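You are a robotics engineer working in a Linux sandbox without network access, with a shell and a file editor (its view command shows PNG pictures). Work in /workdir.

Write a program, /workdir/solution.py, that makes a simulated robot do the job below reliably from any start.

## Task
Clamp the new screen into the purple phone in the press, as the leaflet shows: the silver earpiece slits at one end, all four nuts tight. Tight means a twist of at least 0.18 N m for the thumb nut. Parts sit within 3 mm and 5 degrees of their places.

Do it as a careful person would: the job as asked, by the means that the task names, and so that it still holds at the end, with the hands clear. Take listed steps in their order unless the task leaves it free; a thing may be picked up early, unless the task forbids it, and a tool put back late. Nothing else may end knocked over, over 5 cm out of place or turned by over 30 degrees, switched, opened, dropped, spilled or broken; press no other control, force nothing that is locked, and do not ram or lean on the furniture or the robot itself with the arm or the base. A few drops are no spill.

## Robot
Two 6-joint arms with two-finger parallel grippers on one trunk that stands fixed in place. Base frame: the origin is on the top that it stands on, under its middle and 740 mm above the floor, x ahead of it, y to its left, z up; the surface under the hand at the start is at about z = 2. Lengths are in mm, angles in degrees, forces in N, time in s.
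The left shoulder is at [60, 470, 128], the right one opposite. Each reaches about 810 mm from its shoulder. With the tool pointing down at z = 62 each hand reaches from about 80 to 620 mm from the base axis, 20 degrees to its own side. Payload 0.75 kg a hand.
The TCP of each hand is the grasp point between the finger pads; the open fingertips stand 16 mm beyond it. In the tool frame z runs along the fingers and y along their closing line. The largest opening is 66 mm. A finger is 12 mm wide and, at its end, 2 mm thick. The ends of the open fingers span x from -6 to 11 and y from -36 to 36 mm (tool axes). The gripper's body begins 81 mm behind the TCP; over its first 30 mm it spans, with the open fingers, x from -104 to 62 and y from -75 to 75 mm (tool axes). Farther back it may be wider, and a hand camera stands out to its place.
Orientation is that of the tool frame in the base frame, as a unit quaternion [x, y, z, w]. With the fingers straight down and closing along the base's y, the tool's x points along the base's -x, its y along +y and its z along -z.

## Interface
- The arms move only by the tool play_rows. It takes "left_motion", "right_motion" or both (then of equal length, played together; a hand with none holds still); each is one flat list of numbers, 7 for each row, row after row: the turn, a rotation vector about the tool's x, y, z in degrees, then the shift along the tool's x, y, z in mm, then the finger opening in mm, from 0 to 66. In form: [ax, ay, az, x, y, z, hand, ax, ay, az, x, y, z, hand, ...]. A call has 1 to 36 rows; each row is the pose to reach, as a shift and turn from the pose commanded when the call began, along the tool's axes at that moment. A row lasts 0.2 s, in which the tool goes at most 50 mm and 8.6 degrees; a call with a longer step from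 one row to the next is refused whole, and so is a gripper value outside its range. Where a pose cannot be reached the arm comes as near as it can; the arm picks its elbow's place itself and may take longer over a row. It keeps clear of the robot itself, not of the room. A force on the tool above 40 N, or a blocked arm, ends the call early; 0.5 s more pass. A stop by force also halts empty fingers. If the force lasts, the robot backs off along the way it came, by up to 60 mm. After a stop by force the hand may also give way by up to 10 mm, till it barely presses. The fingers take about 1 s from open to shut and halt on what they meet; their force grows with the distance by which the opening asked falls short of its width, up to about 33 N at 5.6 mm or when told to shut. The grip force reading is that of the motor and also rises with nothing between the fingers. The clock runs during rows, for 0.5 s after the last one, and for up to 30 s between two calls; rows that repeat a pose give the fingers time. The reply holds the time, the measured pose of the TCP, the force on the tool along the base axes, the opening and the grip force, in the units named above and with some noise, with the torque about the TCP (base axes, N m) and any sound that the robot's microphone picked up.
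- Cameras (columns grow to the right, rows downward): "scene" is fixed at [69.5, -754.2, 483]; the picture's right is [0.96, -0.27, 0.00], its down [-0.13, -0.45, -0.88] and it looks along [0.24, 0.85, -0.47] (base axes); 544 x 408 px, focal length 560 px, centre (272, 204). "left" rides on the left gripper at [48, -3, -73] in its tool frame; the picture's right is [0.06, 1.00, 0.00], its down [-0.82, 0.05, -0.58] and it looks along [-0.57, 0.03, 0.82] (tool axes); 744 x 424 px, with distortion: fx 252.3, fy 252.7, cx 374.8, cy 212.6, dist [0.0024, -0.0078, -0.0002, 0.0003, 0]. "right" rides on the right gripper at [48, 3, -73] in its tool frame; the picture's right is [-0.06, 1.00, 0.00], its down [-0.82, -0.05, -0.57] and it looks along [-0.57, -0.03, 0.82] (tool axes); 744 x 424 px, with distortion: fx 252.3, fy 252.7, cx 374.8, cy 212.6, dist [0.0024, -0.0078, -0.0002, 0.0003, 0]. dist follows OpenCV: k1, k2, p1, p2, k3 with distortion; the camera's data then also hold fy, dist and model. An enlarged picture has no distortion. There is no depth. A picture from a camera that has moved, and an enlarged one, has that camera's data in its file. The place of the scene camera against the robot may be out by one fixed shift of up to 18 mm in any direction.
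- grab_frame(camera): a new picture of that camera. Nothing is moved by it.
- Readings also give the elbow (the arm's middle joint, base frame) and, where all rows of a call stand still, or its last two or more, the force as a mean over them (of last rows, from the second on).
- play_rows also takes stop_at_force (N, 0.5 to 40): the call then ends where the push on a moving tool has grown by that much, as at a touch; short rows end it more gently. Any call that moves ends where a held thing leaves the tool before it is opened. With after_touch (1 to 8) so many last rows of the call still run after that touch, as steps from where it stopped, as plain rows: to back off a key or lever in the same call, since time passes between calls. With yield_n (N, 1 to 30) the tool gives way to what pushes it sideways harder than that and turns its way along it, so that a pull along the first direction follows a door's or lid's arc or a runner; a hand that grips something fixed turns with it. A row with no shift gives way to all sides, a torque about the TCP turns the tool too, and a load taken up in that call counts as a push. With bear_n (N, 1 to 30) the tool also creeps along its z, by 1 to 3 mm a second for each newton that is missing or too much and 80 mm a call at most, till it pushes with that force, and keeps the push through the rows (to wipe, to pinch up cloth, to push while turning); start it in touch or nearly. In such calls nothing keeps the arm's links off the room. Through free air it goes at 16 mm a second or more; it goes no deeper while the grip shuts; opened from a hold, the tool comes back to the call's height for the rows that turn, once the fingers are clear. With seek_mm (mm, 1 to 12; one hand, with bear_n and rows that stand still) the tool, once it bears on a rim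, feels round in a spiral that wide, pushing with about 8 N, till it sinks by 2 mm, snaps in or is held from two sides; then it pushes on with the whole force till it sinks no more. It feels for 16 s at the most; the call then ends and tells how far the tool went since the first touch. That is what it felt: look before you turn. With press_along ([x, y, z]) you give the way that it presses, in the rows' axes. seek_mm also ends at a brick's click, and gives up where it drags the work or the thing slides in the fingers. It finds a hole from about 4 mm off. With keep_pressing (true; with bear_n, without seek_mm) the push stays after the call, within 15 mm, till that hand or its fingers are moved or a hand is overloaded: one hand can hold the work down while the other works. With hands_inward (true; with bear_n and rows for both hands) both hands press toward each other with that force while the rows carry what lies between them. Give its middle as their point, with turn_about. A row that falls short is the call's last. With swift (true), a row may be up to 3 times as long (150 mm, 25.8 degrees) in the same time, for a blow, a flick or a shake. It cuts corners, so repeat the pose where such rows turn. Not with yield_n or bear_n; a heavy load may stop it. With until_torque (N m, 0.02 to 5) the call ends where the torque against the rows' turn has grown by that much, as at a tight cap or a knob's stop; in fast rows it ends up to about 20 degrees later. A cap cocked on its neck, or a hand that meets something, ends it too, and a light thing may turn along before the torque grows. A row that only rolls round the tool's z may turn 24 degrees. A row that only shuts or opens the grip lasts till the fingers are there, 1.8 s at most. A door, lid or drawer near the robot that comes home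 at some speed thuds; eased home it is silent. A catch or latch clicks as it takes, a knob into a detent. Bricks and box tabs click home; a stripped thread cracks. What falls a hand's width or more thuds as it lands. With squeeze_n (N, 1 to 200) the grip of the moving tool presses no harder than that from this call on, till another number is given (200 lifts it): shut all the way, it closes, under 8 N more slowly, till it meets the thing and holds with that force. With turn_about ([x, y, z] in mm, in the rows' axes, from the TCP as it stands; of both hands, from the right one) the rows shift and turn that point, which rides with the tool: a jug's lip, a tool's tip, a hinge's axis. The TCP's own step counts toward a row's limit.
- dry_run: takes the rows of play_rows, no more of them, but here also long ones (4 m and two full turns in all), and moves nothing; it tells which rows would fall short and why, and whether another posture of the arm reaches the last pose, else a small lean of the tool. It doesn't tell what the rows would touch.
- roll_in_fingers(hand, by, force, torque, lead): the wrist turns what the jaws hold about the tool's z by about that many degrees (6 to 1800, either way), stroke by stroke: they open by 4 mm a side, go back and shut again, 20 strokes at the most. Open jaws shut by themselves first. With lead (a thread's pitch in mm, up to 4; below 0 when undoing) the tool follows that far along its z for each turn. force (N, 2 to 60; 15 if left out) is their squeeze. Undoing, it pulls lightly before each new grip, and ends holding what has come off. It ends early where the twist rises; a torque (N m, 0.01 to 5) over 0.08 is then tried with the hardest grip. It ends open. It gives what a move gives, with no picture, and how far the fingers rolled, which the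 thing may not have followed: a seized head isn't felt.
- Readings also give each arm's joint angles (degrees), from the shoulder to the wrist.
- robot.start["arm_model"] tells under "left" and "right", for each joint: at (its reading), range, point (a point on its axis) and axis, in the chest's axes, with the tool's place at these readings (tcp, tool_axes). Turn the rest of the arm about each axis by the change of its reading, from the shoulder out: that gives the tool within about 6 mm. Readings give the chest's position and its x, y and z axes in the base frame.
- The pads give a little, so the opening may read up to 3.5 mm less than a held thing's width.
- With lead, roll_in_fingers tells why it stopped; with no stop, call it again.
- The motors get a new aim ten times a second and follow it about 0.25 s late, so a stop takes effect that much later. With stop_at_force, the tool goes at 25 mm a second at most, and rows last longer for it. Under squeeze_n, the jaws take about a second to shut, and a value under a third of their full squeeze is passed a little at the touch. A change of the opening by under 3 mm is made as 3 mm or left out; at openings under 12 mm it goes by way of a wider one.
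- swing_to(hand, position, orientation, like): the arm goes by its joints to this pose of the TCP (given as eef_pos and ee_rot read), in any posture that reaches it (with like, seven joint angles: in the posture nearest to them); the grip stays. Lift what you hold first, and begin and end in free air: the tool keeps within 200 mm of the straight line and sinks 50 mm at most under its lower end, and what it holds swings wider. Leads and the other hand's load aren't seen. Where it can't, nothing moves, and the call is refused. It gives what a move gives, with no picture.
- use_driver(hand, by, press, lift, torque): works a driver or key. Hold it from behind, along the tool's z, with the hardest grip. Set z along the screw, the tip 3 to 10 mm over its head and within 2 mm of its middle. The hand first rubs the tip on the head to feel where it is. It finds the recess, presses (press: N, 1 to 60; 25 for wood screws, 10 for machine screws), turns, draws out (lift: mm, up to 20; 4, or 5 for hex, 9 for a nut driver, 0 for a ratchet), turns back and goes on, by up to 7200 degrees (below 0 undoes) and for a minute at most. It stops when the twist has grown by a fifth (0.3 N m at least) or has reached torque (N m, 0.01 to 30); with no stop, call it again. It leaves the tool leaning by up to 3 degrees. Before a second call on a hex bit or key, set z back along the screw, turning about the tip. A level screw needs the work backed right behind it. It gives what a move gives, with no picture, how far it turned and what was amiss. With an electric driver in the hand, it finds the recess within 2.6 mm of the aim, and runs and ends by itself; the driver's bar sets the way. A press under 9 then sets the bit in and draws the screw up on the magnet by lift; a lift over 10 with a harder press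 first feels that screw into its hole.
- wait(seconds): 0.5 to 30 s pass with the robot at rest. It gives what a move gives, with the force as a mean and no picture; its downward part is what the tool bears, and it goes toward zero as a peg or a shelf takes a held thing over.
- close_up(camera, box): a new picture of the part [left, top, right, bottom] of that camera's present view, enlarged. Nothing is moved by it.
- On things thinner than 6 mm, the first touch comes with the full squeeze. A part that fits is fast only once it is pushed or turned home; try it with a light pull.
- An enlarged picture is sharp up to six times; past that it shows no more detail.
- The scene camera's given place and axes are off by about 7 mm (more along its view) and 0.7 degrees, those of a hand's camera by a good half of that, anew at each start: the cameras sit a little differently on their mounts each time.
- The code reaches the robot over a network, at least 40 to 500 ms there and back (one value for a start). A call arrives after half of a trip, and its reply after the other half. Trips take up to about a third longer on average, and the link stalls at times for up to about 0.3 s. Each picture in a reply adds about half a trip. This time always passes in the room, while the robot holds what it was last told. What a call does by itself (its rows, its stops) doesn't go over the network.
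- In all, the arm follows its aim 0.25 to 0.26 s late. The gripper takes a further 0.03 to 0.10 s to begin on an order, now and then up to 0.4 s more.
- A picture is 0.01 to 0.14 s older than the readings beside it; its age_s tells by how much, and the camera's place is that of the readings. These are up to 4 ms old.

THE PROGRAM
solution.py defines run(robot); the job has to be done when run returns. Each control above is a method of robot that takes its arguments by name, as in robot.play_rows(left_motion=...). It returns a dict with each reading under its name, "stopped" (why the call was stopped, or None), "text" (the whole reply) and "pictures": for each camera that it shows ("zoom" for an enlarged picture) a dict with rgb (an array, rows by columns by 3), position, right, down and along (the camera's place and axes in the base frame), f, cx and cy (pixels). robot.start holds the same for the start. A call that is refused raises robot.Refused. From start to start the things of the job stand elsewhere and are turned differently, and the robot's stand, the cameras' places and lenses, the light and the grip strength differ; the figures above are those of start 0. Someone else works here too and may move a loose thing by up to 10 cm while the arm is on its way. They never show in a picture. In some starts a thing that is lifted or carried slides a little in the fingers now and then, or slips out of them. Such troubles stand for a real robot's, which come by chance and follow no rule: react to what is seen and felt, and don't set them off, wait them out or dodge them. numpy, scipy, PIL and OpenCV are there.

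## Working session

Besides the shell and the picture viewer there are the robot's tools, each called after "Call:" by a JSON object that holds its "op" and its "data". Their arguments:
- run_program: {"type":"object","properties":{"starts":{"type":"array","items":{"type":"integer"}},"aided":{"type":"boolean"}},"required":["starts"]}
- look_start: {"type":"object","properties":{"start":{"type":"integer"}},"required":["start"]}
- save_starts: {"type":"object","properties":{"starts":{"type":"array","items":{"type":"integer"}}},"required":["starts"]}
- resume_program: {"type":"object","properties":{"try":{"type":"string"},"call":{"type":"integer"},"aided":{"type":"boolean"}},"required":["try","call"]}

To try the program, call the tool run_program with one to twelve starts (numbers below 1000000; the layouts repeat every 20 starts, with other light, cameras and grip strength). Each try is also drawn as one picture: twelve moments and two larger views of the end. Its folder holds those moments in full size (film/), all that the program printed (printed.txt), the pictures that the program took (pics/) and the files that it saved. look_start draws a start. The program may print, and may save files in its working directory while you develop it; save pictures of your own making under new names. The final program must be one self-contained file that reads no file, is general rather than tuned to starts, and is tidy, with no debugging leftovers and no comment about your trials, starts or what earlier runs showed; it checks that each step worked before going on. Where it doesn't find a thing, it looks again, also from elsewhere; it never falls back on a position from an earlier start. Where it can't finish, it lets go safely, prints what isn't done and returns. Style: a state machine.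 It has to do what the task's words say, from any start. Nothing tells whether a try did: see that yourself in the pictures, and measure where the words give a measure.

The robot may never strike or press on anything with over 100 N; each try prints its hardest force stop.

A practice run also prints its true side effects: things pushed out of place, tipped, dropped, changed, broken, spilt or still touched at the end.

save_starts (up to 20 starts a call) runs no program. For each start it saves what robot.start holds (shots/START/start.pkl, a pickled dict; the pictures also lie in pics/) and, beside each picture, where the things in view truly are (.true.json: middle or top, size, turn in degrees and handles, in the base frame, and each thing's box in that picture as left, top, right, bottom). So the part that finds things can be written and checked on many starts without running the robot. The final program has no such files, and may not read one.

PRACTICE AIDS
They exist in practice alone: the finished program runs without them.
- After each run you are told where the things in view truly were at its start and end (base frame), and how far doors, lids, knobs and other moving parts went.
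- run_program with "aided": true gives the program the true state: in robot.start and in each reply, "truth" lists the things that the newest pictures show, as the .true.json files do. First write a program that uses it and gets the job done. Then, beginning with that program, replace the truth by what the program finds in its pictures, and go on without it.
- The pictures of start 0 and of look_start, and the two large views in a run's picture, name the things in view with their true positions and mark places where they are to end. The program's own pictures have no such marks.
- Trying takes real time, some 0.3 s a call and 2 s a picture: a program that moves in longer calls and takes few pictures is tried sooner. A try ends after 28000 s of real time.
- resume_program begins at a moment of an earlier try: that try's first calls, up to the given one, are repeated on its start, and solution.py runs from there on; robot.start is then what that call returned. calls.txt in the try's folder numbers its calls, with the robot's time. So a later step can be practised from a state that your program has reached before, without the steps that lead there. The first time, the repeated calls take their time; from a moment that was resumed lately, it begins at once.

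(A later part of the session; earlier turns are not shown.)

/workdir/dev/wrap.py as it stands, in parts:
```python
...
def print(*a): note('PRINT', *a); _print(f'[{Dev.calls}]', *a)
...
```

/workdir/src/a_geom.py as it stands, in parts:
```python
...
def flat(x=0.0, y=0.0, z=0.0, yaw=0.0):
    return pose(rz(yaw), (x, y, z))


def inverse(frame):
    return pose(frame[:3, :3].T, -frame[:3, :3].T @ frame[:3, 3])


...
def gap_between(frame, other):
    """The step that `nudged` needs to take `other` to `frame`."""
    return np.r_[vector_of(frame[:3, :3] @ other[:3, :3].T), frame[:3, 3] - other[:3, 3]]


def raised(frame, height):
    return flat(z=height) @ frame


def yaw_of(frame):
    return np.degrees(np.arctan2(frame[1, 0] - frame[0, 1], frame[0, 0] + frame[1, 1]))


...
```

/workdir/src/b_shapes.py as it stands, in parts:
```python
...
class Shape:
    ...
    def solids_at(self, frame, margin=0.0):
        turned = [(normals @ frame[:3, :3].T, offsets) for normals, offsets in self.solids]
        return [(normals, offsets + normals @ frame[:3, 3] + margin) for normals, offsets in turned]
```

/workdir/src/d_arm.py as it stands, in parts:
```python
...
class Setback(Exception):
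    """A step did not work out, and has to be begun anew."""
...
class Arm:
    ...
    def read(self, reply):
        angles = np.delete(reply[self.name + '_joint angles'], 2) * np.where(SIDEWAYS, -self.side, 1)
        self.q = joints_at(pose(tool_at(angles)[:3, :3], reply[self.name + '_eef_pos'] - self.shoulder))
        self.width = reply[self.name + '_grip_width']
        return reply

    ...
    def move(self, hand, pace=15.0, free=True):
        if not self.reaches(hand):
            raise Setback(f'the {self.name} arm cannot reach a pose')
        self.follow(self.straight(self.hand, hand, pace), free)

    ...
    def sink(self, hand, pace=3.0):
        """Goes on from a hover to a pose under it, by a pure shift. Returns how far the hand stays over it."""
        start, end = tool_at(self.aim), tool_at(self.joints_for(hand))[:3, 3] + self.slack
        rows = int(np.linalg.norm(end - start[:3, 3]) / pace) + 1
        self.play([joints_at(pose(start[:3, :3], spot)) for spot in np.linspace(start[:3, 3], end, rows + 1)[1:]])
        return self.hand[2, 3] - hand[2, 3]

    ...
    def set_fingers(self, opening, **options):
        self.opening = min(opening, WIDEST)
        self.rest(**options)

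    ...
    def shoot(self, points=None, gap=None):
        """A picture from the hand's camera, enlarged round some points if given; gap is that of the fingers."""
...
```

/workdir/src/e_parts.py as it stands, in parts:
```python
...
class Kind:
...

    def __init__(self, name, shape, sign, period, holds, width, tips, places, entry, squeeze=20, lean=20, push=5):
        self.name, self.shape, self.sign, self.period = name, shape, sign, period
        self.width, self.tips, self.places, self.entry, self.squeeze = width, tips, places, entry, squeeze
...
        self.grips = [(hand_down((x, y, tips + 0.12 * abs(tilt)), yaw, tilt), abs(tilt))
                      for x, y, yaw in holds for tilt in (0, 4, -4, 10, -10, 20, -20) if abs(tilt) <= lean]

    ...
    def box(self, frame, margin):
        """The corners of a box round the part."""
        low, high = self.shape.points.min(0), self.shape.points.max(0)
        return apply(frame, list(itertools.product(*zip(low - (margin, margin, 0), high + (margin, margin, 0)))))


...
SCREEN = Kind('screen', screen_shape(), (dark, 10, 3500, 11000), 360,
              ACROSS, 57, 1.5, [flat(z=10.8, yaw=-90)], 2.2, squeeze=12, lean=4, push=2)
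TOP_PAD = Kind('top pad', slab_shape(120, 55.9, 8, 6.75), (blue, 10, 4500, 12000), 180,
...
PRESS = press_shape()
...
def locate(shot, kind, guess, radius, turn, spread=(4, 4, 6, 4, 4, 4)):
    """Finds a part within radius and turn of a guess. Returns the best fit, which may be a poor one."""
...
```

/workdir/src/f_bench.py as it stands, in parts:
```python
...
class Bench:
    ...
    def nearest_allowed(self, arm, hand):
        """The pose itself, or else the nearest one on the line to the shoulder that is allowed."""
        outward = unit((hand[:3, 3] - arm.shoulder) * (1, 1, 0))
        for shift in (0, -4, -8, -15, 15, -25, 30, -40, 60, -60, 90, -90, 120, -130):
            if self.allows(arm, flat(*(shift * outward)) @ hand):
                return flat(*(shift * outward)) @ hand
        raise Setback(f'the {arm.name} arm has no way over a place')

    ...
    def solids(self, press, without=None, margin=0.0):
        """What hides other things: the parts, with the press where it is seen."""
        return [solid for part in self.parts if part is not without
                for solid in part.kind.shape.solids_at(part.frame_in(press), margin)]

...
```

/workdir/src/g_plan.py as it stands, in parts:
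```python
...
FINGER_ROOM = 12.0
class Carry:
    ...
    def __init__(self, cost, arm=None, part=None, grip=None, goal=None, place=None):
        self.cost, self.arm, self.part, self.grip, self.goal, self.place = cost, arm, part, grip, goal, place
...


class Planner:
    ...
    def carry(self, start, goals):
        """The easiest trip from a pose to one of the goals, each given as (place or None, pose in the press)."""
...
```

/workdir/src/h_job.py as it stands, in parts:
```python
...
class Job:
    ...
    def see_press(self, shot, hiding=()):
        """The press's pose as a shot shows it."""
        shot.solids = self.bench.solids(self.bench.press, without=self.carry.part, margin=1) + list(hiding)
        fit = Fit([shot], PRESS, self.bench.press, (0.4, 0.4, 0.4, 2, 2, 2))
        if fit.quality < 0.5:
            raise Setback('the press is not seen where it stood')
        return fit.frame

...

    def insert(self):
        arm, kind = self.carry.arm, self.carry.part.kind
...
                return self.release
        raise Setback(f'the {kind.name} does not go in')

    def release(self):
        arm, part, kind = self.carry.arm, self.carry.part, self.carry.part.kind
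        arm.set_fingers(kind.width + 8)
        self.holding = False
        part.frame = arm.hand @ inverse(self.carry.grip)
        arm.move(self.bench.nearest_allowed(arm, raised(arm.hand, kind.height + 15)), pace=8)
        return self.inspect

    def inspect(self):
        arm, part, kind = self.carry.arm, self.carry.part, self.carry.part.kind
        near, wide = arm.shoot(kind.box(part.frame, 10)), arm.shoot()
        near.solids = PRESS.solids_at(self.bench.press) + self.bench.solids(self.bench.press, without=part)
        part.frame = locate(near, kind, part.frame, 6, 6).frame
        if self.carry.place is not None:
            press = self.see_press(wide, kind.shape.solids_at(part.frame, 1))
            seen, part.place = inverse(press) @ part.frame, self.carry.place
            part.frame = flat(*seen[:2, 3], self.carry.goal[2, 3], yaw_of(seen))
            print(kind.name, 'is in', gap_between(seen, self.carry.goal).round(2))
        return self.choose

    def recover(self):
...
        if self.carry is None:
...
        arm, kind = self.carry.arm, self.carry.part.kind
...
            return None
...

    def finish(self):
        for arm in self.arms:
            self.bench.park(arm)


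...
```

Call:
{"op": "resume_program", "data": {"try": "015_start0", "call": 102}}

```text
start 0: the program ran to its end; ended at 171 s after 10 calls; force stops 0; side effects: none; picture: runs/016_start0/film.png
truly, at the start (base frame, mm): corner stop middle [361.0, 214.0, 8.0], turned -88.0 degrees; corner stop middle [437.0, 104.0, 8.0], turned 122.0 degrees; corner stop middle [480.0, 288.0, 7.0], turned -128.0 degrees; corner stop middle [276.0, 224.0, 8.0], turned 40.0 degrees; base pad middle [365.0, 111.0, 12.0], turned -88.0 degrees; glued phone body middle [344.0, 328.0, 6.0], turned -96.0 degrees; new screen middle [369.0, -32.0, 10.0], turned -88.0 degrees; top pad middle [419.0, -248.0, 6.0], turned 160.0 degrees; pressure plate middle [175.0, -229.0, 20.0], turned -68.0 degrees; nylon spacer middle [444.0, 154.0, 7.0], turned 106.0 degrees; nylon spacer middle [221.0, 287.0, 7.0], turned -163.0 degrees; nylon spacer middle [244.0, -113.0, 7.0], turned -107.0 degrees; nylon spacer middle [321.0, -198.0, 7.0], turned -167.0 degrees; thumb nut middle [457.0, 49.0, 9.0], turned -97.0 degrees; thumb nut middle [460.0, -8.0, 9.0], turned -85.0 degrees; thumb nut middle [448.0, -65.0, 9.0], turned -121.0 degrees
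truly, at the end (base frame, mm): corner stop middle [361.0, 214.0, 8.0], turned -88.0 degrees; corner stop middle [437.0, 104.0, 8.0], turned 122.0 degrees; corner stop middle [480.0, 288.0, 7.0], turned -128.0 degrees; corner stop middle [282.0, 94.0, 24.0], turned 0.0 degrees; base pad middle [365.0, 111.0, 12.0], turned -88.0 degrees; glued phone body middle [344.0, 328.0, 6.0], turned -96.0 degrees; new screen middle [369.0, -32.0, 10.0], turned -88.0 degrees; top pad middle [419.0, -248.0, 6.0], turned 160.0 degrees; pressure plate middle [175.0, -229.0, 20.0], turned -68.0 degrees; nylon spacer middle [444.0, 154.0, 7.0], turned 106.0 degrees; nylon spacer middle [221.0, 287.0, 7.0], turned -163.0 degrees; nylon spacer middle [244.0, -113.0, 7.0], turned -107.0 degrees; nylon spacer middle [321.0, -198.0, 7.0], turned -167.0 degrees; thumb nut middle [457.0, 49.0, 9.0], turned -97.0 degrees; thumb nut middle [460.0, -8.0, 9.0], turned -85.0 degrees; thumb nut middle [448.0, -65.0, 9.0], turned -121.0 degrees
[112] corner stop is in [-0.04 -0.11 -0.11  0.48  0.3  -0.  ]
calls 112 sim 170 real 20 cpu 1
```

Call:
{"op": "resume_program", "data": {"try": "015_start13", "call": 144}}

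```text
start 13: the program ran to its end; ended at 258 s after 10 calls; force stops 0; side effects: none; picture: runs/017_start13/film.png
truly, at the start (base frame, mm): corner stop middle [116.0, 246.0, 8.0], turned 136.0 degrees; corner stop middle [176.0, 168.0, 8.0], turned -76.0 degrees; corner stop middle [106.0, 183.0, 7.0], turned 129.0 degrees; corner stop middle [208.0, 231.0, 8.0], turned 151.0 degrees; base pad middle [321.0, 106.0, 12.0], turned -81.0 degrees; glued phone body middle [335.0, 236.0, 6.0], turned -5.0 degrees; new screen middle [320.0, -42.0, 10.0], turned -90.0 degrees; top pad middle [283.0, -227.0, 6.0], turned -101.0 degrees; pressure plate middle [121.0, -244.0, 20.0], turned 2.0 degrees; nylon spacer middle [397.0, 153.0, 7.0], turned -129.0 degrees; nylon spacer middle [311.0, 350.0, 5.0], turned 176.0 degrees; nylon spacer middle [244.0, 279.0, 7.0], turned -82.0 degrees; nylon spacer middle [387.0, 109.0, 7.0], turned -77.0 degrees; thumb nut middle [395.0, -12.0, 9.0], turned 81.0 degrees; thumb nut middle [407.0, -97.0, 9.0], turned 178.0 degrees; thumb nut middle [395.0, -166.0, 9.0], turned -134.0 degrees
truly, at the end (base frame, mm): corner stop middle [116.0, 246.0, 8.0], turned 136.0 degrees; corner stop middle [232.0, 94.0, 24.0], turned 0.0 degrees; corner stop middle [169.0, -35.0, 24.0], turned 180.0 degrees; corner stop middle [169.0, 95.0, 24.0], turned 90.0 degrees; base pad middle [321.0, 106.0, 12.0], turned -81.0 degrees; glued phone body middle [335.0, 236.0, 6.0], turned -5.0 degrees; new screen middle [320.0, -42.0, 10.0], turned -90.0 degrees; top pad middle [283.0, -227.0, 6.0], turned -101.0 degrees; pressure plate middle [121.0, -244.0, 20.0], turned 2.0 degrees; nylon spacer middle [397.0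, 153.0, 7.0], turned -129.0 degrees; nylon spacer middle [387.0, 109.0, 7.0], turned -77.0 degrees; thumb nut middle [395.0, -12.0, 9.0], turned 81.0 degrees; thumb nut middle [407.0, -97.0, 9.0], turned 178.0 degrees; thumb nut middle [395.0, -166.0, 9.0], turned -134.0 degrees; thumb nut middle [410.0, -231.0, 9.0], turned 149.0 degrees; press base middle [200.0, 30.0, 35.0], turned -90.0 degrees
[154] corner stop is in [ 0.02  0.3  -0.13  0.52 -0.24 -0.01]
calls 154 sim 257 real 29 cpu 1
```

```bash
cd /workdir/runs; ls | tail -n 3; cat 016*/notes.txt 017*/notes.txt | cut -c1-170
```

```text
015_start3
016_start0
017_start13
[103 162]   sink z 24.8 miss [-0.16  0.06 -0.03  0.21  0.08  3.32] F [-0.8, 0.5, 10.7] w 26.1
[104 163]   sink z 22.8 miss [-0.15  0.04  0.01  0.17  0.21 -0.17] F [0.0, -2.1, 2.7] w 26.1
[105 164]   sink z 20.8 miss [-0.06  0.09  0.02 -0.15  0.74  0.34] F [0.0, -0.6, 2.3] w 26.1
[106 165]   sink z 18.8 miss [-0.15  0.03  0.02 -0.14  0.71  2.03] F [-1.3, 1.2, 10.1] w 26.1
[107 166]   sink z 16.8 miss [-0.23 -0.02  0.02 -0.04  0.58  4.02] F [-1.1, 1.8, 10.1] w 26.1
[108 167]   sink z 14.8 miss [-0.4  -0.14  0.04  0.08  0.22  5.89] F [-1.4, -0.2, 15.0] w 26.1
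[108 167] STATE release
[109 169]   fingers (35,) {} w 35.1 grip 0.1
[110 170]   move l 4 to [279.3 107.   42.3] dq [ 0.  -2.4 -1.9  0.1  4.3 -0.2] miss [ 0.07  0.09  0.26 -0.51  0.93 -2.29] F [2.5, -3.3, -1.2] w 35.1
[110 170] STATE inspect
[112 170]   locate corner stop q0.96 n91 [285.64 105.53  17.42] gap [ 0.41  0.15 -0.03 -0.72 -0.12  1.97] tilt 0.2
[112 170]   press q0.93 n178 [-0.08  0.02 -0.03 -0.07 -0.19 -0.47] sd [0.08 0.11 0.08 0.08 0.09 0.1 ]
[112 170] PRINT corner stop is in [-0.04 -0.11 -0.11  0.48  0.3  -0.  ]
[145 248]   sink z 26.2 miss [ 0.1  -0.07  0.02  0.77  0.16  2.59] F [0.8, -1.1, 7.3] w 26.5
[146 250]   sink z 24.2 miss [ 0.1  -0.09  0.07  0.64  0.26  1.1 ] F [-0.1, -0.8, 2.3] w 26.5
[147 251]   sink z 22.2 miss [ 0.2  -0.07  0.08  0.62  0.29  0.83] F [0.1, 0.9, 1.6] w 26.5
[148 252]   sink z 20.2 miss [ 0.1  -0.1   0.09  0.7   0.17  1.62] F [-0.8, 0.0, 1.9] w 26.5
[149 253]   sink z 18.2 miss [ 0.11 -0.1   0.09  0.69  0.17  3.12] F [1.0, -4.2, 8.6] w 26.5
[150 254]   sink z 16.2 miss [ 0.11 -0.1   0.1   0.49  0.17  4.92] F [1.5, -2.5, 10.3] w 26.5
[150 254] STATE release
[151 255]   fingers (35,) {} w 35.4 grip 0.0
[152 257]   move l 4 to [163.  -37.3  43. ] dq [-0.  -1.7 -2.3  0.1  3.9 -0.2] miss [ 0.03 -0.02  0.29  0.08 -0.43 -3.86] F [1.7, -10.0, -0.4] w 35.4
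[152 257] STATE inspect
[154 257]   locate corner stop q0.98 n92 [157.   -39.23  18.79] gap [-0.15  0.49 -0.16  0.17 -1.14  0.88] tilt 0.5
[154 257]   press q0.97 n104 [-0.21  0.16  0.08  0.22  0.07  0.43] sd [0.11 0.12 0.08 0.1  0.09 0.16]
[154 257] PRINT corner stop is in [ 0.02  0.3  -0.13  0.52 -0.24 -0.01]
```

```bash
cd /workdir && python3 - <<'EOF'
p='src/h_job.py'; s=open(p).read()
a=s.index("    def insert(self):"); b=s.index("    def finish(self):")
s=s[:a]+'''    def insert(self):
        arm, kind = self.carry.arm, self.carry.part.kind
        for push in (1.5, kind.push):
            if arm.sink(raised(self.target, -push), pace=2) - push < 1.3:
                return self.release
        raise Setback(f'the {kind.name} does not go in')

    def release(self):
        arm, part, kind = self.carry.arm, self.carry.part, self.carry.part.kind
        arm.set_fingers(kind.width + 8)
        self.holding = False
        part.frame = arm.hand @ inverse(self.carry.grip)
        arm.move(self.bench.nearest_allowed(arm, raised(arm.hand, kind.height + 15)), pace=8)
        return self.inspect

    def inspect(self):
        arm, part, kind = self.carry.arm, self.carry.part, self.carry.part.kind
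        near, wide = arm.shoot(kind.box(part.frame, 10)), arm.shoot()
        near.solids = PRESS.solids_at(self.bench.press) + self.bench.solids(self.bench.press, without=part)
        part.frame = locate(near, kind, part.frame, 6, 6).frame
        if self.carry.place is not None:
            press = self.see_press(wide, kind.shape.solids_at(part.frame, 1))
            seen, part.place = inverse(press) @ part.frame, self.carry.place
            part.frame = flat(*seen[:2, 3], self.carry.goal[2, 3], yaw_of(seen))
            print(kind.name, 'is in', gap_between(seen, self.carry.goal).round(2))
        return self.choose

    def recover(self):
        """Lifts the hand clear after a setback. A part that it still holds is brought anew."""
        if self.carry is None:
            return self.survey if self.calibrated else self.prepare
        arm, kind = self.carry.arm, self.carry.part.kind
        self.carry.tries += 1
        if self.carry.tries > 4:
            return None
        self.holding = self.holding and arm.width > kind.width - 5
        if not self.holding:
            arm.set_fingers(kind.width + FINGER_ROOM)
        arm.move(self.bench.nearest_allowed(arm, raised(arm.hand, kind.entry + 14)), pace=6)
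        return self.align if self.holding else self.choose

'''+s[b:]
open(p,'w').write(s)
p='src/e_parts.py'; s=open(p).read()
s=s.replace("squeeze=20, lean=20):","squeeze=20, lean=20, push=5):")
s=s.replace("        self.height = shape.points[:, 2].max()\n","        self.height, self.push = shape.points[:, 2].max(), push\n")
s=s.replace("2.2, squeeze=12, lean=4)","2.2, squeeze=12, lean=4, push=2)")
open(p,'w').write(s)
p='src/g_plan.py'; s=open(p).read()
s=s.replace("= cost, arm, part, grip, goal, place\n","= cost, arm, part, grip, goal, place\n        self.tries = 0\n")
open(p,'w').write(s)
EOF
python3 build.py set "STOP_AT = lambda job, name: name == 'insert' and job.carry.part.kind is NUT and job.carry.place is not None"
```

```text
1413 lines
```

Call:
{"op": "run_program", "data": {"starts": [0,3,13,4,9,16]}}

```text
start 0: the program ran to its end; ended at 722 s after 461 calls; force stops 0; side effects: sp nut0 is still touched; picture: runs/018_start0/film.png
truly, at the start (base frame, mm): corner stop middle [361.0, 214.0, 8.0], turned -88.0 degrees; corner stop middle [437.0, 104.0, 8.0], turned 122.0 degrees; corner stop middle [480.0, 288.0, 7.0], turned -128.0 degrees; corner stop middle [276.0, 224.0, 8.0], turned 40.0 degrees; base pad middle [365.0, 111.0, 12.0], turned -88.0 degrees; glued phone body middle [344.0, 328.0, 6.0], turned -96.0 degrees; new screen middle [369.0, -32.0, 10.0], turned -88.0 degrees; top pad middle [419.0, -248.0, 6.0], turned 160.0 degrees; pressure plate middle [175.0, -229.0, 20.0], turned -68.0 degrees; nylon spacer middle [444.0, 154.0, 7.0], turned 106.0 degrees; nylon spacer middle [221.0, 287.0, 7.0], turned -163.0 degrees; nylon spacer middle [244.0, -113.0, 7.0], turned -107.0 degrees; nylon spacer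 middle [321.0, -198.0, 7.0], turned -167.0 degrees; thumb nut middle [457.0, 49.0, 9.0], turned -97.0 degrees; thumb nut middle [460.0, -8.0, 9.0], turned -85.0 degrees; thumb nut middle [448.0, -65.0, 9.0], turned -121.0 degrees
truly, at the end (base frame, mm): corner stop middle [219.0, -34.0, 24.0], turned -180.0 degrees; corner stop middle [282.0, -34.0, 24.0], turned -89.0 degrees; corner stop middle [281.0, 95.0, 24.0], turned 0.0 degrees; base pad middle [250.0, 29.0, 21.0], turned -90.0 degrees; glued phone body middle [249.0, 31.0, 27.0], turned -90.0 degrees; new screen middle [249.0, 31.0, 30.0], turned 90.0 degrees; top pad middle [250.0, 30.0, 35.0], turned -90.0 degrees; pressure plate middle [250.0, 29.0, 57.0], turned -90.0 degrees; nylon spacer middle [296.0, 62.0, 54.0], turned 88.0 degrees; nylon spacer middle [204.0, 62.0, 54.0], turned -149.0 degrees; nylon spacer middle [204.0, -3.0, 54.0], turned -102.0 degrees; nylon spacer middle [296.0, -1.0, 55.0], turned -82.0 degrees; thumb nut middle [184.0, -166.0, 121.0], turned -135.0 degrees; thumb nut middle [460.0, -8.0, 9.0], turned -85.0 degrees; thumb nut middle [448.0, -65.0, 9.0], turned -121.0 degrees; thumb nut middle [455.0, -159.0, 9.0], turned -5.0 degrees
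[103] corner stop is in [ 0.01 -0.05 -0.16 -0.1   0.23  0.  ]
[124] corner stop is in [ 0.07 -0.25  0.1   0.28  0.25 -0.25]
[152] corner stop is in [ 0.13  0.12 -0.14 -0.05  0.21 -0.19]
[176] Setback in insert: the corner stop does not go in
[216] corner stop is in [ 0.11 -0.22 -0.15  0.45  0.35  0.06]
[242] base pad is in [ 0.05 -0.13  0.1   0.4  -1.81 -0.88]
[264] phone is in [ 0.18 -0.8  -0.04 -0.68  0.95 -0.99]
[292] screen is in [-1.43  0.85 -0.39 -0.44 -1.5   1.63]
[318] top pad is in [-0.89 -0.32  0.09 -0.69 -0.6   0.5 ]
[343] pressure plate is in [ 0.13 -0.04  0.02 -0.25 -0.76 -1.35]
[366] spacer is in [ 0.01 -0.05 -0.65 -0.2  -0.78 -0.42]
[392] spacer is in [-0.06  0.04  6.35  0.45 -0.   -0.65]
[416] spacer is in [-0.17  0.22  6.37  0.26  0.82  0.2 ]
[438] spacer is in [ 0.01  0.04 -6.31  0.07  0.16 -0.76]
[449] Setback in align: the press is not seen where it stood
[452] Setback in align: the press is not seen where it stood
[455] Setback in align: the press is not seen where it stood
[458] Setback in align: the press is not seen where it stood
[461] Setback in align: the press is not seen where it stood
calls 461 sim 722 real 1386 cpu 48

start 3: the program ran to its end; ended at 431 s after 231 calls; force stops 0; side effects: none; picture: runs/018_start3/film.png
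truly, at the start (base frame, mm): corner stop middle [328.0, 293.0, 8.0], turned 89.0 degrees; corner stop middle [190.0, 284.0, 8.0], turned -52.0 degrees; corner stop middle [229.0, 447.0, 7.0], turned 94.0 degrees; corner stop middle [206.0, 363.0, 8.0], turned 140.0 degrees; base pad middle [370.0, 202.0, 12.0], turned -90.0 degrees; glued phone body middle [428.0, 436.0, 6.0], turned 100.0 degrees; new screen middle [374.0, 51.0, 10.0], turned -89.0 degrees; top pad middle [430.0, -185.0, 6.0], turned 143.0 degrees; pressure plate middle [241.0, -147.0, 20.0], turned -13.0 degrees; nylon spacer middle [254.0, 392.0, 7.0], turned 173.0 degrees; nylon spacer middle [431.0, 205.0, 7.0], turned 163.0 degrees; nylon spacer middle [260.0, 322.0, 7.0], turned -76.0 degrees; nylon spacer middle [286.0, 263.0, 7.0], turned 3.0 degrees; thumb nut middle [461.0, 86.0, 9.0], turned -92.0 degrees; thumb nut middle [324.0, -42.0, 9.0], turned -87.0 degrees; thumb nut middle [454.0, -17.0, 9.0], turned -84.0 degrees
truly, at the end (base frame, mm): corner stop middle [281.0, 194.0, 24.0], turned 0.0 degrees; corner stop middle [281.0, 66.0, 24.0], turned -90.0 degrees; corner stop middle [219.0, 65.0, 24.0], turned -180.0 degrees; corner stop middle [219.0, 194.0, 24.0], turned 90.0 degrees; base pad middle [250.0, 130.0, 21.0], turned -90.0 degrees; glued phone body middle [250.0, 129.0, 27.0], turned -90.0 degrees; new screen middle [394.0, 50.0, 9.0], turned -90.0 degrees; top pad middle [430.0, -185.0, 6.0], turned 143.0 degrees; pressure plate middle [241.0, -147.0, 20.0], turned -13.0 degrees; nylon spacer middle [254.0, 392.0, 7.0], turned 173.0 degrees; nylon spacer middle [431.0, 205.0, 7.0], turned 163.0 degrees; nylon spacer middle [260.0, 322.0, 7.0], turned -76.0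 degrees; nylon spacer middle [286.0, 263.0, 7.0], turned 3.0 degrees; thumb nut middle [461.0, 86.0, 9.0], turned -92.0 degrees; thumb nut middle [324.0, -42.0, 9.0], turned -87.0 degrees; thumb nut middle [454.0, -17.0, 9.0], turned -84.0 degrees
[100] corner stop is in [-0.03 -0.04 -0.41  0.07 -0.07  0.15]
[126] corner stop is in [ 0.15 -0.28 -0.41  0.2  -0.08  0.17]
[147] corner stop is in [-0.06 -0.17 -0.29  0.54 -0.28 -0.14]
[169] corner stop is in [-0.02 -0.03  0.14  0.2  -0.09  0.19]
[192] base pad is in [-0.07 -0.07  0.43  0.41 -0.43 -0.78]
[214] phone is in [ 0.23  0.05  0.16  0.03 -0.51 -0.99]
[222] Setback in grasp: the left arm was stopped: stopped in row 1 (left hand): the held thing left the tool; the commanded pose is now the measured one
[230] Not done: no way to bring the screen to its place.
calls 231 sim 430 real 754 cpu 15

start 13: the program ran to its end; ended at 655 s after 343 calls; force stops 0; side effects: none; picture: runs/018_start13/film.png
truly, at the start (base frame, mm): corner stop middle [116.0, 246.0, 8.0], turned 136.0 degrees; corner stop middle [176.0, 168.0, 8.0], turned -76.0 degrees; corner stop middle [106.0, 183.0, 7.0], turned 129.0 degrees; corner stop middle [208.0, 231.0, 8.0], turned 151.0 degrees; base pad middle [321.0, 106.0, 12.0], turned -81.0 degrees; glued phone body middle [335.0, 236.0, 6.0], turned -5.0 degrees; new screen middle [320.0, -42.0, 10.0], turned -90.0 degrees; top pad middle [283.0, -227.0, 6.0], turned -101.0 degrees; pressure plate middle [121.0, -244.0, 20.0], turned 2.0 degrees; nylon spacer middle [397.0, 153.0, 7.0], turned -129.0 degrees; nylon spacer middle [311.0, 350.0, 5.0], turned 176.0 degrees; nylon spacer middle [244.0, 279.0, 7.0], turned -82.0 degrees; nylon spacer middle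 [387.0, 109.0, 7.0], turned -77.0 degrees; thumb nut middle [395.0, -12.0, 9.0], turned 81.0 degrees; thumb nut middle [407.0, -97.0, 9.0], turned 178.0 degrees; thumb nut middle [395.0, -166.0, 9.0], turned -134.0 degrees
truly, at the end (base frame, mm): corner stop middle [231.0, -35.0, 24.0], turned -89.0 degrees; corner stop middle [232.0, 94.0, 24.0], turned 0.0 degrees; corner stop middle [169.0, 95.0, 24.0], turned 90.0 degrees; base pad middle [200.0, 29.0, 21.0], turned -90.0 degrees; glued phone body middle [201.0, 29.0, 27.0], turned -90.0 degrees; new screen middle [195.0, 31.0, 32.0], turned -90.0 degrees; top pad middle [283.0, -227.0, 6.0], turned -101.0 degrees; pressure plate middle [121.0, -244.0, 20.0], turned 2.0 degrees; nylon spacer middle [397.0, 153.0, 7.0], turned -129.0 degrees; nylon spacer middle [311.0, 350.0, 5.0], turned 176.0 degrees; nylon spacer middle [244.0, 279.0, 7.0], turned -82.0 degrees; nylon spacer middle [387.0, 109.0, 7.0], turned -77.0 degrees; thumb nut middle [395.0, -12.0, 9.0], turned 81.0 degrees; thumb nut middle [407.0, -97.0, 9.0], turned 178.0 degrees; thumb nut middle [395.0, -166.0, 9.0], turned -134.0 degrees; thumb nut middle [410.0, -231.0, 9.0], turned 149.0 degrees
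[102] corner stop is in [-0.06 -0.24  0.1   0.28  0.23  0.04]
[122] corner stop is in [-0.05  0.12 -0.02  0.48 -0.18  0.23]
[142] corner stop is in [ 0.08  0.26 -0.28  0.42 -0.27 -0.03]
[165] corner stop is in [ 0.09 -0.29 -0.08  0.28  0.33  0.27]
[186] base pad is in [-0.04 -0.03  0.34 -0.37 -0.17 -0.69]
[206] phone is in [ 0.35 -0.87  0.13 -0.11  0.13 -0.77]
[223] Setback in insert: the screen does not go in
[233] Setback in insert: the screen does not go in
[237] Setback in align: the left arm was stopped: stopped in row 5 (left hand): the held thing left the tool; the commanded pose is now the measured one
[342] Not done: no screen was found.
calls 343 sim 655 real 1154 cpu 20

start 4: the program ran to its end; ended at 744 s after 442 calls; force stops 0; side effects: sp nut1 is still touched; sp nut1 does not stay where it was left; picture: runs/018_start4/film.png
truly, at the start (base frame, mm): corner stop middle [170.0, -82.0, 8.0], turned 51.0 degrees; corner stop middle [153.0, 323.0, 8.0], turned 61.0 degrees; corner stop middle [177.0, 265.0, 8.0], turned 50.0 degrees; corner stop middle [212.0, 365.0, 8.0], turned 105.0 degrees; base pad middle [317.0, 158.0, 12.0], turned -86.0 degrees; glued phone body middle [317.0, 334.0, 6.0], turned -75.0 degrees; new screen middle [320.0, 8.0, 10.0], turned -90.0 degrees; top pad middle [423.0, -210.0, 6.0], turned 156.0 degrees; pressure plate middle [175.0, -199.0, 20.0], turned 105.0 degrees; nylon spacer middle [108.0, 236.0, 6.0], turned 44.0 degrees; nylon spacer middle [407.0, 366.0, 7.0], turned 160.0 degrees; nylon spacer middle [385.0, 165.0, 7.0], turned 23.0 degrees; nylon spacer middle [410.0, 212.0, 7.0], turned -157.0 degrees; thumb nut middle [401.0, 43.0, 9.0], turned -63.0 degrees; thumb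 nut middle [342.0, -91.0, 9.0], turned -98.0 degrees; thumb nut middle [379.0, -43.0, 9.0], turned -79.0 degrees
truly, at the end (base frame, mm): corner stop middle [231.0, 144.0, 24.0], turned -1.0 degrees; corner stop middle [169.0, 16.0, 24.0], turned 180.0 degrees; corner stop middle [169.0, 144.0, 24.0], turned 90.0 degrees; corner stop middle [232.0, 15.0, 24.0], turned -90.0 degrees; base pad middle [201.0, 81.0, 21.0], turned -90.0 degrees; glued phone body middle [200.0, 81.0, 27.0], turned -90.0 degrees; new screen middle [200.0, 81.0, 30.0], turned -90.0 degrees; top pad middle [200.0, 79.0, 35.0], turned -90.0 degrees; pressure plate middle [199.0, 79.0, 57.0], turned 90.0 degrees; nylon spacer middle [154.0, 48.0, 54.0], turned 146.0 degrees; nylon spacer middle [246.0, 111.0, 54.0], turned -9.0 degrees; nylon spacer middle [246.0, 49.0, 55.0], turned 19.0 degrees; thumb nut middle [401.0, 43.0, 9.0], turned -63.0 degrees; thumb nut middle [154.0, 48.0, 78.0], turned -105.0 degrees; thumb nut middle [379.0, -43.0, 9.0], turned -79.0 degrees; thumb nut middle [400.0, -108.0, 9.0], turned -90.0 degrees
[107] corner stop is in [-0.04 -0.02 -0.02  0.49 -0.08  0.22]
[130] corner stop is in [-0.13 -0.23  0.05  0.33 -0.13  0.02]
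[156] corner stop is in [0.07 0.25 0.04 0.02 0.08 0.01]
[177] corner stop is in [ 0.02 -0.07  0.04 -0.02  0.2   0.22]
[204] base pad is in [ 0.62 -0.3   0.26  0.56 -0.13 -0.09]
[233] phone is in [ 0.23 -0.84  0.22 -0.24  0.43 -1.  ]
[243] Setback in grasp: the fingers did not close on the screen
[268] screen is in [-1.27  0.27  0.3  -0.12  0.28  1.84]
[291] top pad is in [-0.03  0.04  0.01 -0.18 -0.57 -1.02]
[323] pressure plate is in [ 0.24 -0.21  0.12 -0.75 -0.66 -1.62]
[346] spacer is in [-0.09  0.05  6.38 -0.06  0.17 -0.29]
[368] spacer is in [-0.6  -0.2  -6.84 -0.13  0.47 -0.35]
[390] spacer is in [-0.22 -0.06  5.45  0.39 -0.18  0.53]
[416] spacer is in [-0.59  0.18 -5.29  0.51  0.63  0.77]
calls 442 sim 744 real 1491 cpu 24

start 9: the program ran to its end; ended at 832 s after 461 calls; force stops 0; side effects: sp nut1 is still touched; picture: runs/018_start9/film.png
truly, at the start (base frame, mm): corner stop middle [229.0, 214.0, 8.0], turned -9.0 degrees; corner stop middle [169.0, 230.0, 8.0], turned -170.0 degrees; corner stop middle [380.0, 309.0, 8.0], turned -59.0 degrees; corner stop middle [265.0, 278.0, 8.0], turned -111.0 degrees; base pad middle [370.0, 102.0, 12.0], turned -90.0 degrees; glued phone body middle [391.0, 220.0, 6.0], turned 1.0 degrees; new screen middle [369.0, -42.0, 10.0], turned -89.0 degrees; top pad middle [380.0, -205.0, 6.0], turned -94.0 degrees; pressure plate middle [155.0, -197.0, 19.0], turned -15.0 degrees; nylon spacer middle [323.0, 295.0, 7.0], turned 53.0 degrees; nylon spacer middle [169.0, 304.0, 7.0], turned -55.0 degrees; nylon spacer middle [432.0, 102.0, 7.0], turned -118.0 degrees; nylon spacer middle [428.0, 140.0, 7.0], turned 8.0 degrees; thumb nut middle [436.0, 16.0, 9.0], turned -97.0 degrees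; thumb nut middle [427.0, -42.0, 9.0], turned -93.0 degrees; thumb nut middle [437.0, -93.0, 9.0], turned -95.0 degrees
truly, at the end (base frame, mm): corner stop middle [281.0, 94.0, 24.0], turned 0.0 degrees; corner stop middle [219.0, 94.0, 24.0], turned 90.0 degrees; corner stop middle [219.0, -34.0, 24.0], turned -180.0 degrees; corner stop middle [282.0, -34.0, 24.0], turned -90.0 degrees; base pad middle [251.0, 30.0, 21.0], turned -90.0 degrees; glued phone body middle [251.0, 30.0, 27.0], turned -90.0 degrees; new screen middle [250.0, 30.0, 30.0], turned -90.0 degrees; top pad middle [250.0, 25.0, 35.0], turned -90.0 degrees; pressure plate middle [251.0, 29.0, 57.0], turned -90.0 degrees; nylon spacer middle [204.0, 62.0, 54.0], turned 47.0 degrees; nylon spacer middle [296.0, -3.0, 55.0], turned 141.0 degrees; nylon spacer middle [296.0, 61.0, 54.0], turned -150.0 degrees; nylon spacer middle [205.0, -2.0, 54.0], turned 47.0 degrees; thumb nut middle [436.0, 16.0, 9.0], turned -97.0 degrees; thumb nut middle [204.0, -2.0, 77.0], turned -105.0 degrees; thumb nut middle [437.0, -93.0, 9.0], turned -95.0 degrees
[105] corner stop is in [ 0.04 -0.09 -0.22  0.31 -0.13  0.14]
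[125] corner stop is in [-0.03 -0.3  -0.01  0.37 -0.61 -0.15]
[146] Setback in insert: the corner stop does not go in
[160] Setback in insert: the corner stop does not go in
[170] Setback in insert: the corner stop does not go in
[184] Setback in insert: the corner stop does not go in
[203] corner stop is in [ 0.11  0.21 -0.06  0.1   0.08 -0.1 ]
[225] corner stop is in [ 0.08 -0.08  0.1   0.15 -0.02 -0.21]
[247] base pad is in [-0.05 -0.19  0.3   0.29 -0.58 -0.76]
[274] phone is in [ 0.19 -0.85 -0.14  0.28 -0.36 -0.94]
[297] screen is in [-1.36 -1.05 -0.37 -0.1   0.38  1.75]
[317] top pad is in [-0.27  0.01  0.4  -0.37 -4.79 -0.84]
[341] pressure plate is in [ 0.26 -0.14  0.11  0.09 -0.47 -1.65]
[364] spacer is in [-0.21 -0.08  4.95  0.32  0.1  -0.37]
[384] spacer is in [-0.05  0.19 -5.52 -0.27 -1.23 -2.38]
[406] spacer is in [-0.07  0.17 -5.99  0.79 -0.26  0.39]
[431] spacer is in [ 0.58  0.08 -5.63  0.26 -1.19  0.56]
[441] Setback in grasp: the fingers did not get down beside the thumb nut
calls 461 sim 832 real 1607 cpu 25

start 16: the program ran to its end; ended at 827 s after 472 calls; force stops 0; side effects: sp nut2 is still touched; picture: runs/018_start16/film.png
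truly, at the start (base frame, mm): corner stop middle [454.0, 323.0, 8.0], turned 110.0 degrees; corner stop middle [279.0, 294.0, 8.0], turned -171.0 degrees; corner stop middle [234.0, 216.0, 8.0], turned 15.0 degrees; corner stop middle [514.0, 308.0, 8.0], turned 88.0 degrees; base pad middle [426.0, 113.0, 12.0], turned -90.0 degrees; glued phone body middle [440.0, 248.0, 6.0], turned 0.0 degrees; new screen middle [415.0, -37.0, 10.0], turned -89.0 degrees; top pad middle [402.0, -259.0, 6.0], turned -169.0 degrees; pressure plate middle [233.0, -187.0, 20.0], turned -37.0 degrees; nylon spacer middle [208.0, 265.0, 6.0], turned 100.0 degrees; nylon spacer middle [306.0, 206.0, 7.0], turned -142.0 degrees; nylon spacer middle [333.0, 307.0, 7.0], turned 92.0 degrees; nylon spacer middle [510.0, 135.0, 7.0], turned -65.0 degrees; thumb nut middle [488.0, 48.0, 9.0], turned -108.0 degrees; thumb nut middle [486.0, -26.0, 9.0], turned -95.0 degrees; thumb nut middle [405.0, -150.0, 9.0], turned -89.0 degrees
truly, at the end (base frame, mm): corner stop middle [332.0, -35.0, 24.0], turned -90.0 degrees; corner stop middle [269.0, 95.0, 24.0], turned 90.0 degrees; corner stop middle [331.0, 94.0, 24.0], turned 0.0 degrees; corner stop middle [269.0, -34.0, 24.0], turned 180.0 degrees; base pad middle [300.0, 30.0, 21.0], turned -90.0 degrees; glued phone body middle [300.0, 30.0, 27.0], turned -90.0 degrees; new screen middle [300.0, 30.0, 30.0], turned -90.0 degrees; top pad middle [300.0, 28.0, 35.0], turned -90.0 degrees; pressure plate middle [299.0, 29.0, 57.0], turned -90.0 degrees; nylon spacer middle [254.0, 62.0, 54.0], turned 96.0 degrees; nylon spacer middle [255.0, -3.0, 55.0], turned -36.0 degrees; nylon spacer middle [346.0, 61.0, 54.0], turned -10.0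 degrees; nylon spacer middle [346.0, -2.0, 54.0], turned 153.0 degrees; thumb nut middle [488.0, 48.0, 9.0], turned -108.0 degrees; thumb nut middle [486.0, -26.0, 9.0], turned -95.0 degrees; thumb nut middle [254.0, -2.0, 77.0], turned -75.0 degrees
[101] corner stop is in [ 0.01 -0.13 -0.02  0.36 -0.21  0.13]
[125] corner stop is in [-0.02 -0.2   0.03  0.27  0.01 -0.15]
[148] Setback in insert: the corner stop does not go in
[162] Setback in insert: the corner stop does not go in
[177] Setback in insert: the corner stop does not go in
[192] corner stop is in [-0.03 -0.11 -0.07  0.16 -0.1   0.16]
[220] corner stop is in [-0.01  0.12 -0.14  0.09  0.26 -0.08]
[245] base pad is in [ 0.01 -0.13 -0.02  0.25 -1.   -0.85]
[267] phone is in [ 0.3  -0.7  -0.04 -0.27 -0.27 -0.92]
[294] screen is in [ 0.3   1.19 -0.04  0.66 -3.48  2.55]
[321] top pad is in [ 0.21  0.05  0.03  0.2  -3.1  -0.68]
[346] pressure plate is in [ 0.12 -0.08  0.01 -0.93 -0.88 -1.47]
[369] spacer is in [-0.08  0.03 -5.5   0.06 -0.15 -0.48]
[392] spacer is in [-0.29 -0.17  6.38 -1.   -0.15 -0.74]
[413] Setback in insert: the spacer does not go in
[430] spacer is in [ 0.09  0.44 -0.98  0.71 -0.3   1.44]
[454] spacer is in [-0.06  0.13  6.84  0.6   0.12 -0.28]
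calls 472 sim 827 real 1641 cpu 23
```

```bash
cd /workdir/runs && awk '/STATE approach new|STATE approach screen/{f=1} /STATE approach top/{f=0} f' 018_start0/notes.txt | cut -c1-175; cd ../dev; python3 v.py 018_start0 $(awk '/STATE approach screen/{f=1} /STATE approach top/{f=0} f' ../runs/018_start0/notes.txt | grep locate | sed 's/\[\([0-9]*\).*/\1/' | python3 -c "
import sys; c=[int(x) for x in sys.stdin]; print(c[0],c[1],c[3]-1,c[3],c[-1]-1,c[-1])")
```

```text
[264 409] STATE approach screen right place 0 cost 3.6 lean 4 hand yaw 91
[265 414]   move l 17 to [360.7 472.  238.3] dq [ 66.3 -38.7  14.7   1.   23.2 -23.1] miss [ 0.01  0.15 -0.22  0.75  1.99  0.25] F [3.1, 0.2, 2.2] w 66.0
[266 421]   move r 29 to [369.4 -19.5  47.5] dq [ 54.5  51.1 -36.1   2.7 -18.7 140.5] miss [ 0.44 -0.16  0.04  0.01  1.13  2.56] F [-0.9, -0.2, 0.9] w 66.0
[267 421]   locate screen q0.90 n129 [368.94 -25.99   7.55] gap [ 0.92 -0.94  0.09 -0.48 -5.32  1.06] tilt 0.4
[268 423]   move r 2 to [370.9 -27.   20.6] dq [-0.3  0.6  4.2 -0.  -4.4 -0.6] miss [ 0.22 -0.02  0.08  1.91 -1.01  0.62] F [3.9, 5.7, -0.2] w 66.0
[269 423]   locate screen q0.90 n129 [369.14 -25.83   7.89] gap [-0.01  0.09  0.13  0.2   0.16  0.34] tilt 0.4
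[272 428]   hover 3 miss [-0.26 -0.13  0.04 -1.01  0.18 -0.  ] trim [-0.11  0.14 -0.28  0.01  0.21  0.04] F [-1.1, -1.5, 2.8]
[272 428] STATE grasp
[273 429]   sink z 9.9 miss [-0.15  0.01  0.06 -0.4  -0.1   0.41] F [-1.9, -1.0, 1.7] w 66.0
[274 430]   fingers (0,) {'squeeze_n': 12} w 56.1 grip 9.7
[275 432]   move r 4 to [368.9 -26.   26.7] dq [-0.  -1.3 -1.7 -0.   2.9  0.1] miss [-0.06  0.09  0.12 -0.05  0.1  -3.07] F [2.4, 3.5, -0.9] w 56.1
[275 432] STATE bring
[277 440]   move r 35 to [248.9  35.8  49.5] dq [  15.9    5.1  -13.4   -4.2   15.1 -160.4] miss [ 0.12 -0.16 -0.22  0.35  0.14  2.55] F [1.2, 3.9, 0.4] w 56.1
[277 440] STATE align
[279 440]   locate screen q0.82 n105 [249.19  35.22  47.53] gap [ 0.1   0.34  0.11  0.25 -0.57 -0.02] tilt 0.3
[279 440]   press q0.96 n69 [ 0.15  0.03  0.05  0.22 -0.4   0.07] sd [0.1  0.13 0.08 0.08 0.09 0.12]
[282 446]   hover 3 miss [-0.07 -0.2   0.26  0.11 -0.02  1.32] trim [-0.02 -0.02 -0.15  0.05 -0.01  0.07] F [-0.8, -1.8, 2.0]
[284 446]   locate screen q0.76 n97 [248.95  35.19  34.86] gap [-0.03  0.09 -0.    0.02 -0.01 -0.03] tilt 0.1
[284 446]   press q0.99 n82 [ 0.05  0.02 -0.    0.16 -0.29  0.16] sd [0.06 0.11 0.07 0.06 0.07 0.08]
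[287 451]   hover 3 miss [-0.21  0.16 -0.04 -0.28 -0.23 -0.12] trim [ 0.02  0.02  0.11 -0.05 -0.13  0.08] F [1.2, 2.6, 2.8]
[287 451] STATE insert
[288 452]   sink z 29.5 miss [-0.02  0.1   0.09 -0.55  0.14  1.49] F [2.7, 7.3, 8.3] w 56.1
[288 452] STATE release
[289 453]   fingers (65,) {} w 65.1 grip 0.0
[290 455]   move r 3 to [251.2  31.6  47.3] dq [-0.  -0.7 -2.2  0.   2.9 -0.1] miss [-0.54 -0.02  0.04 -0.23 -2.39 -2.14] F [0.1, 1.1, -1.6] w 65.1
[290 455] STATE inspect
[292 455]   locate screen q0.68 n98 [248.78  34.34  30.17] gap [-1.04  0.57 -0.03 -2.96  0.99  0.72] tilt 1.4
[292 455]   press q0.97 n102 [ 0.25 -0.07  0.04  0.62  0.26 -0.26] sd [0.07 0.11 0.07 0.06 0.08 0.1 ]
[292 455] PRINT screen is in [-1.43  0.85 -0.39 -0.44 -1.5   1.63]
[292 455] STATE choose
```

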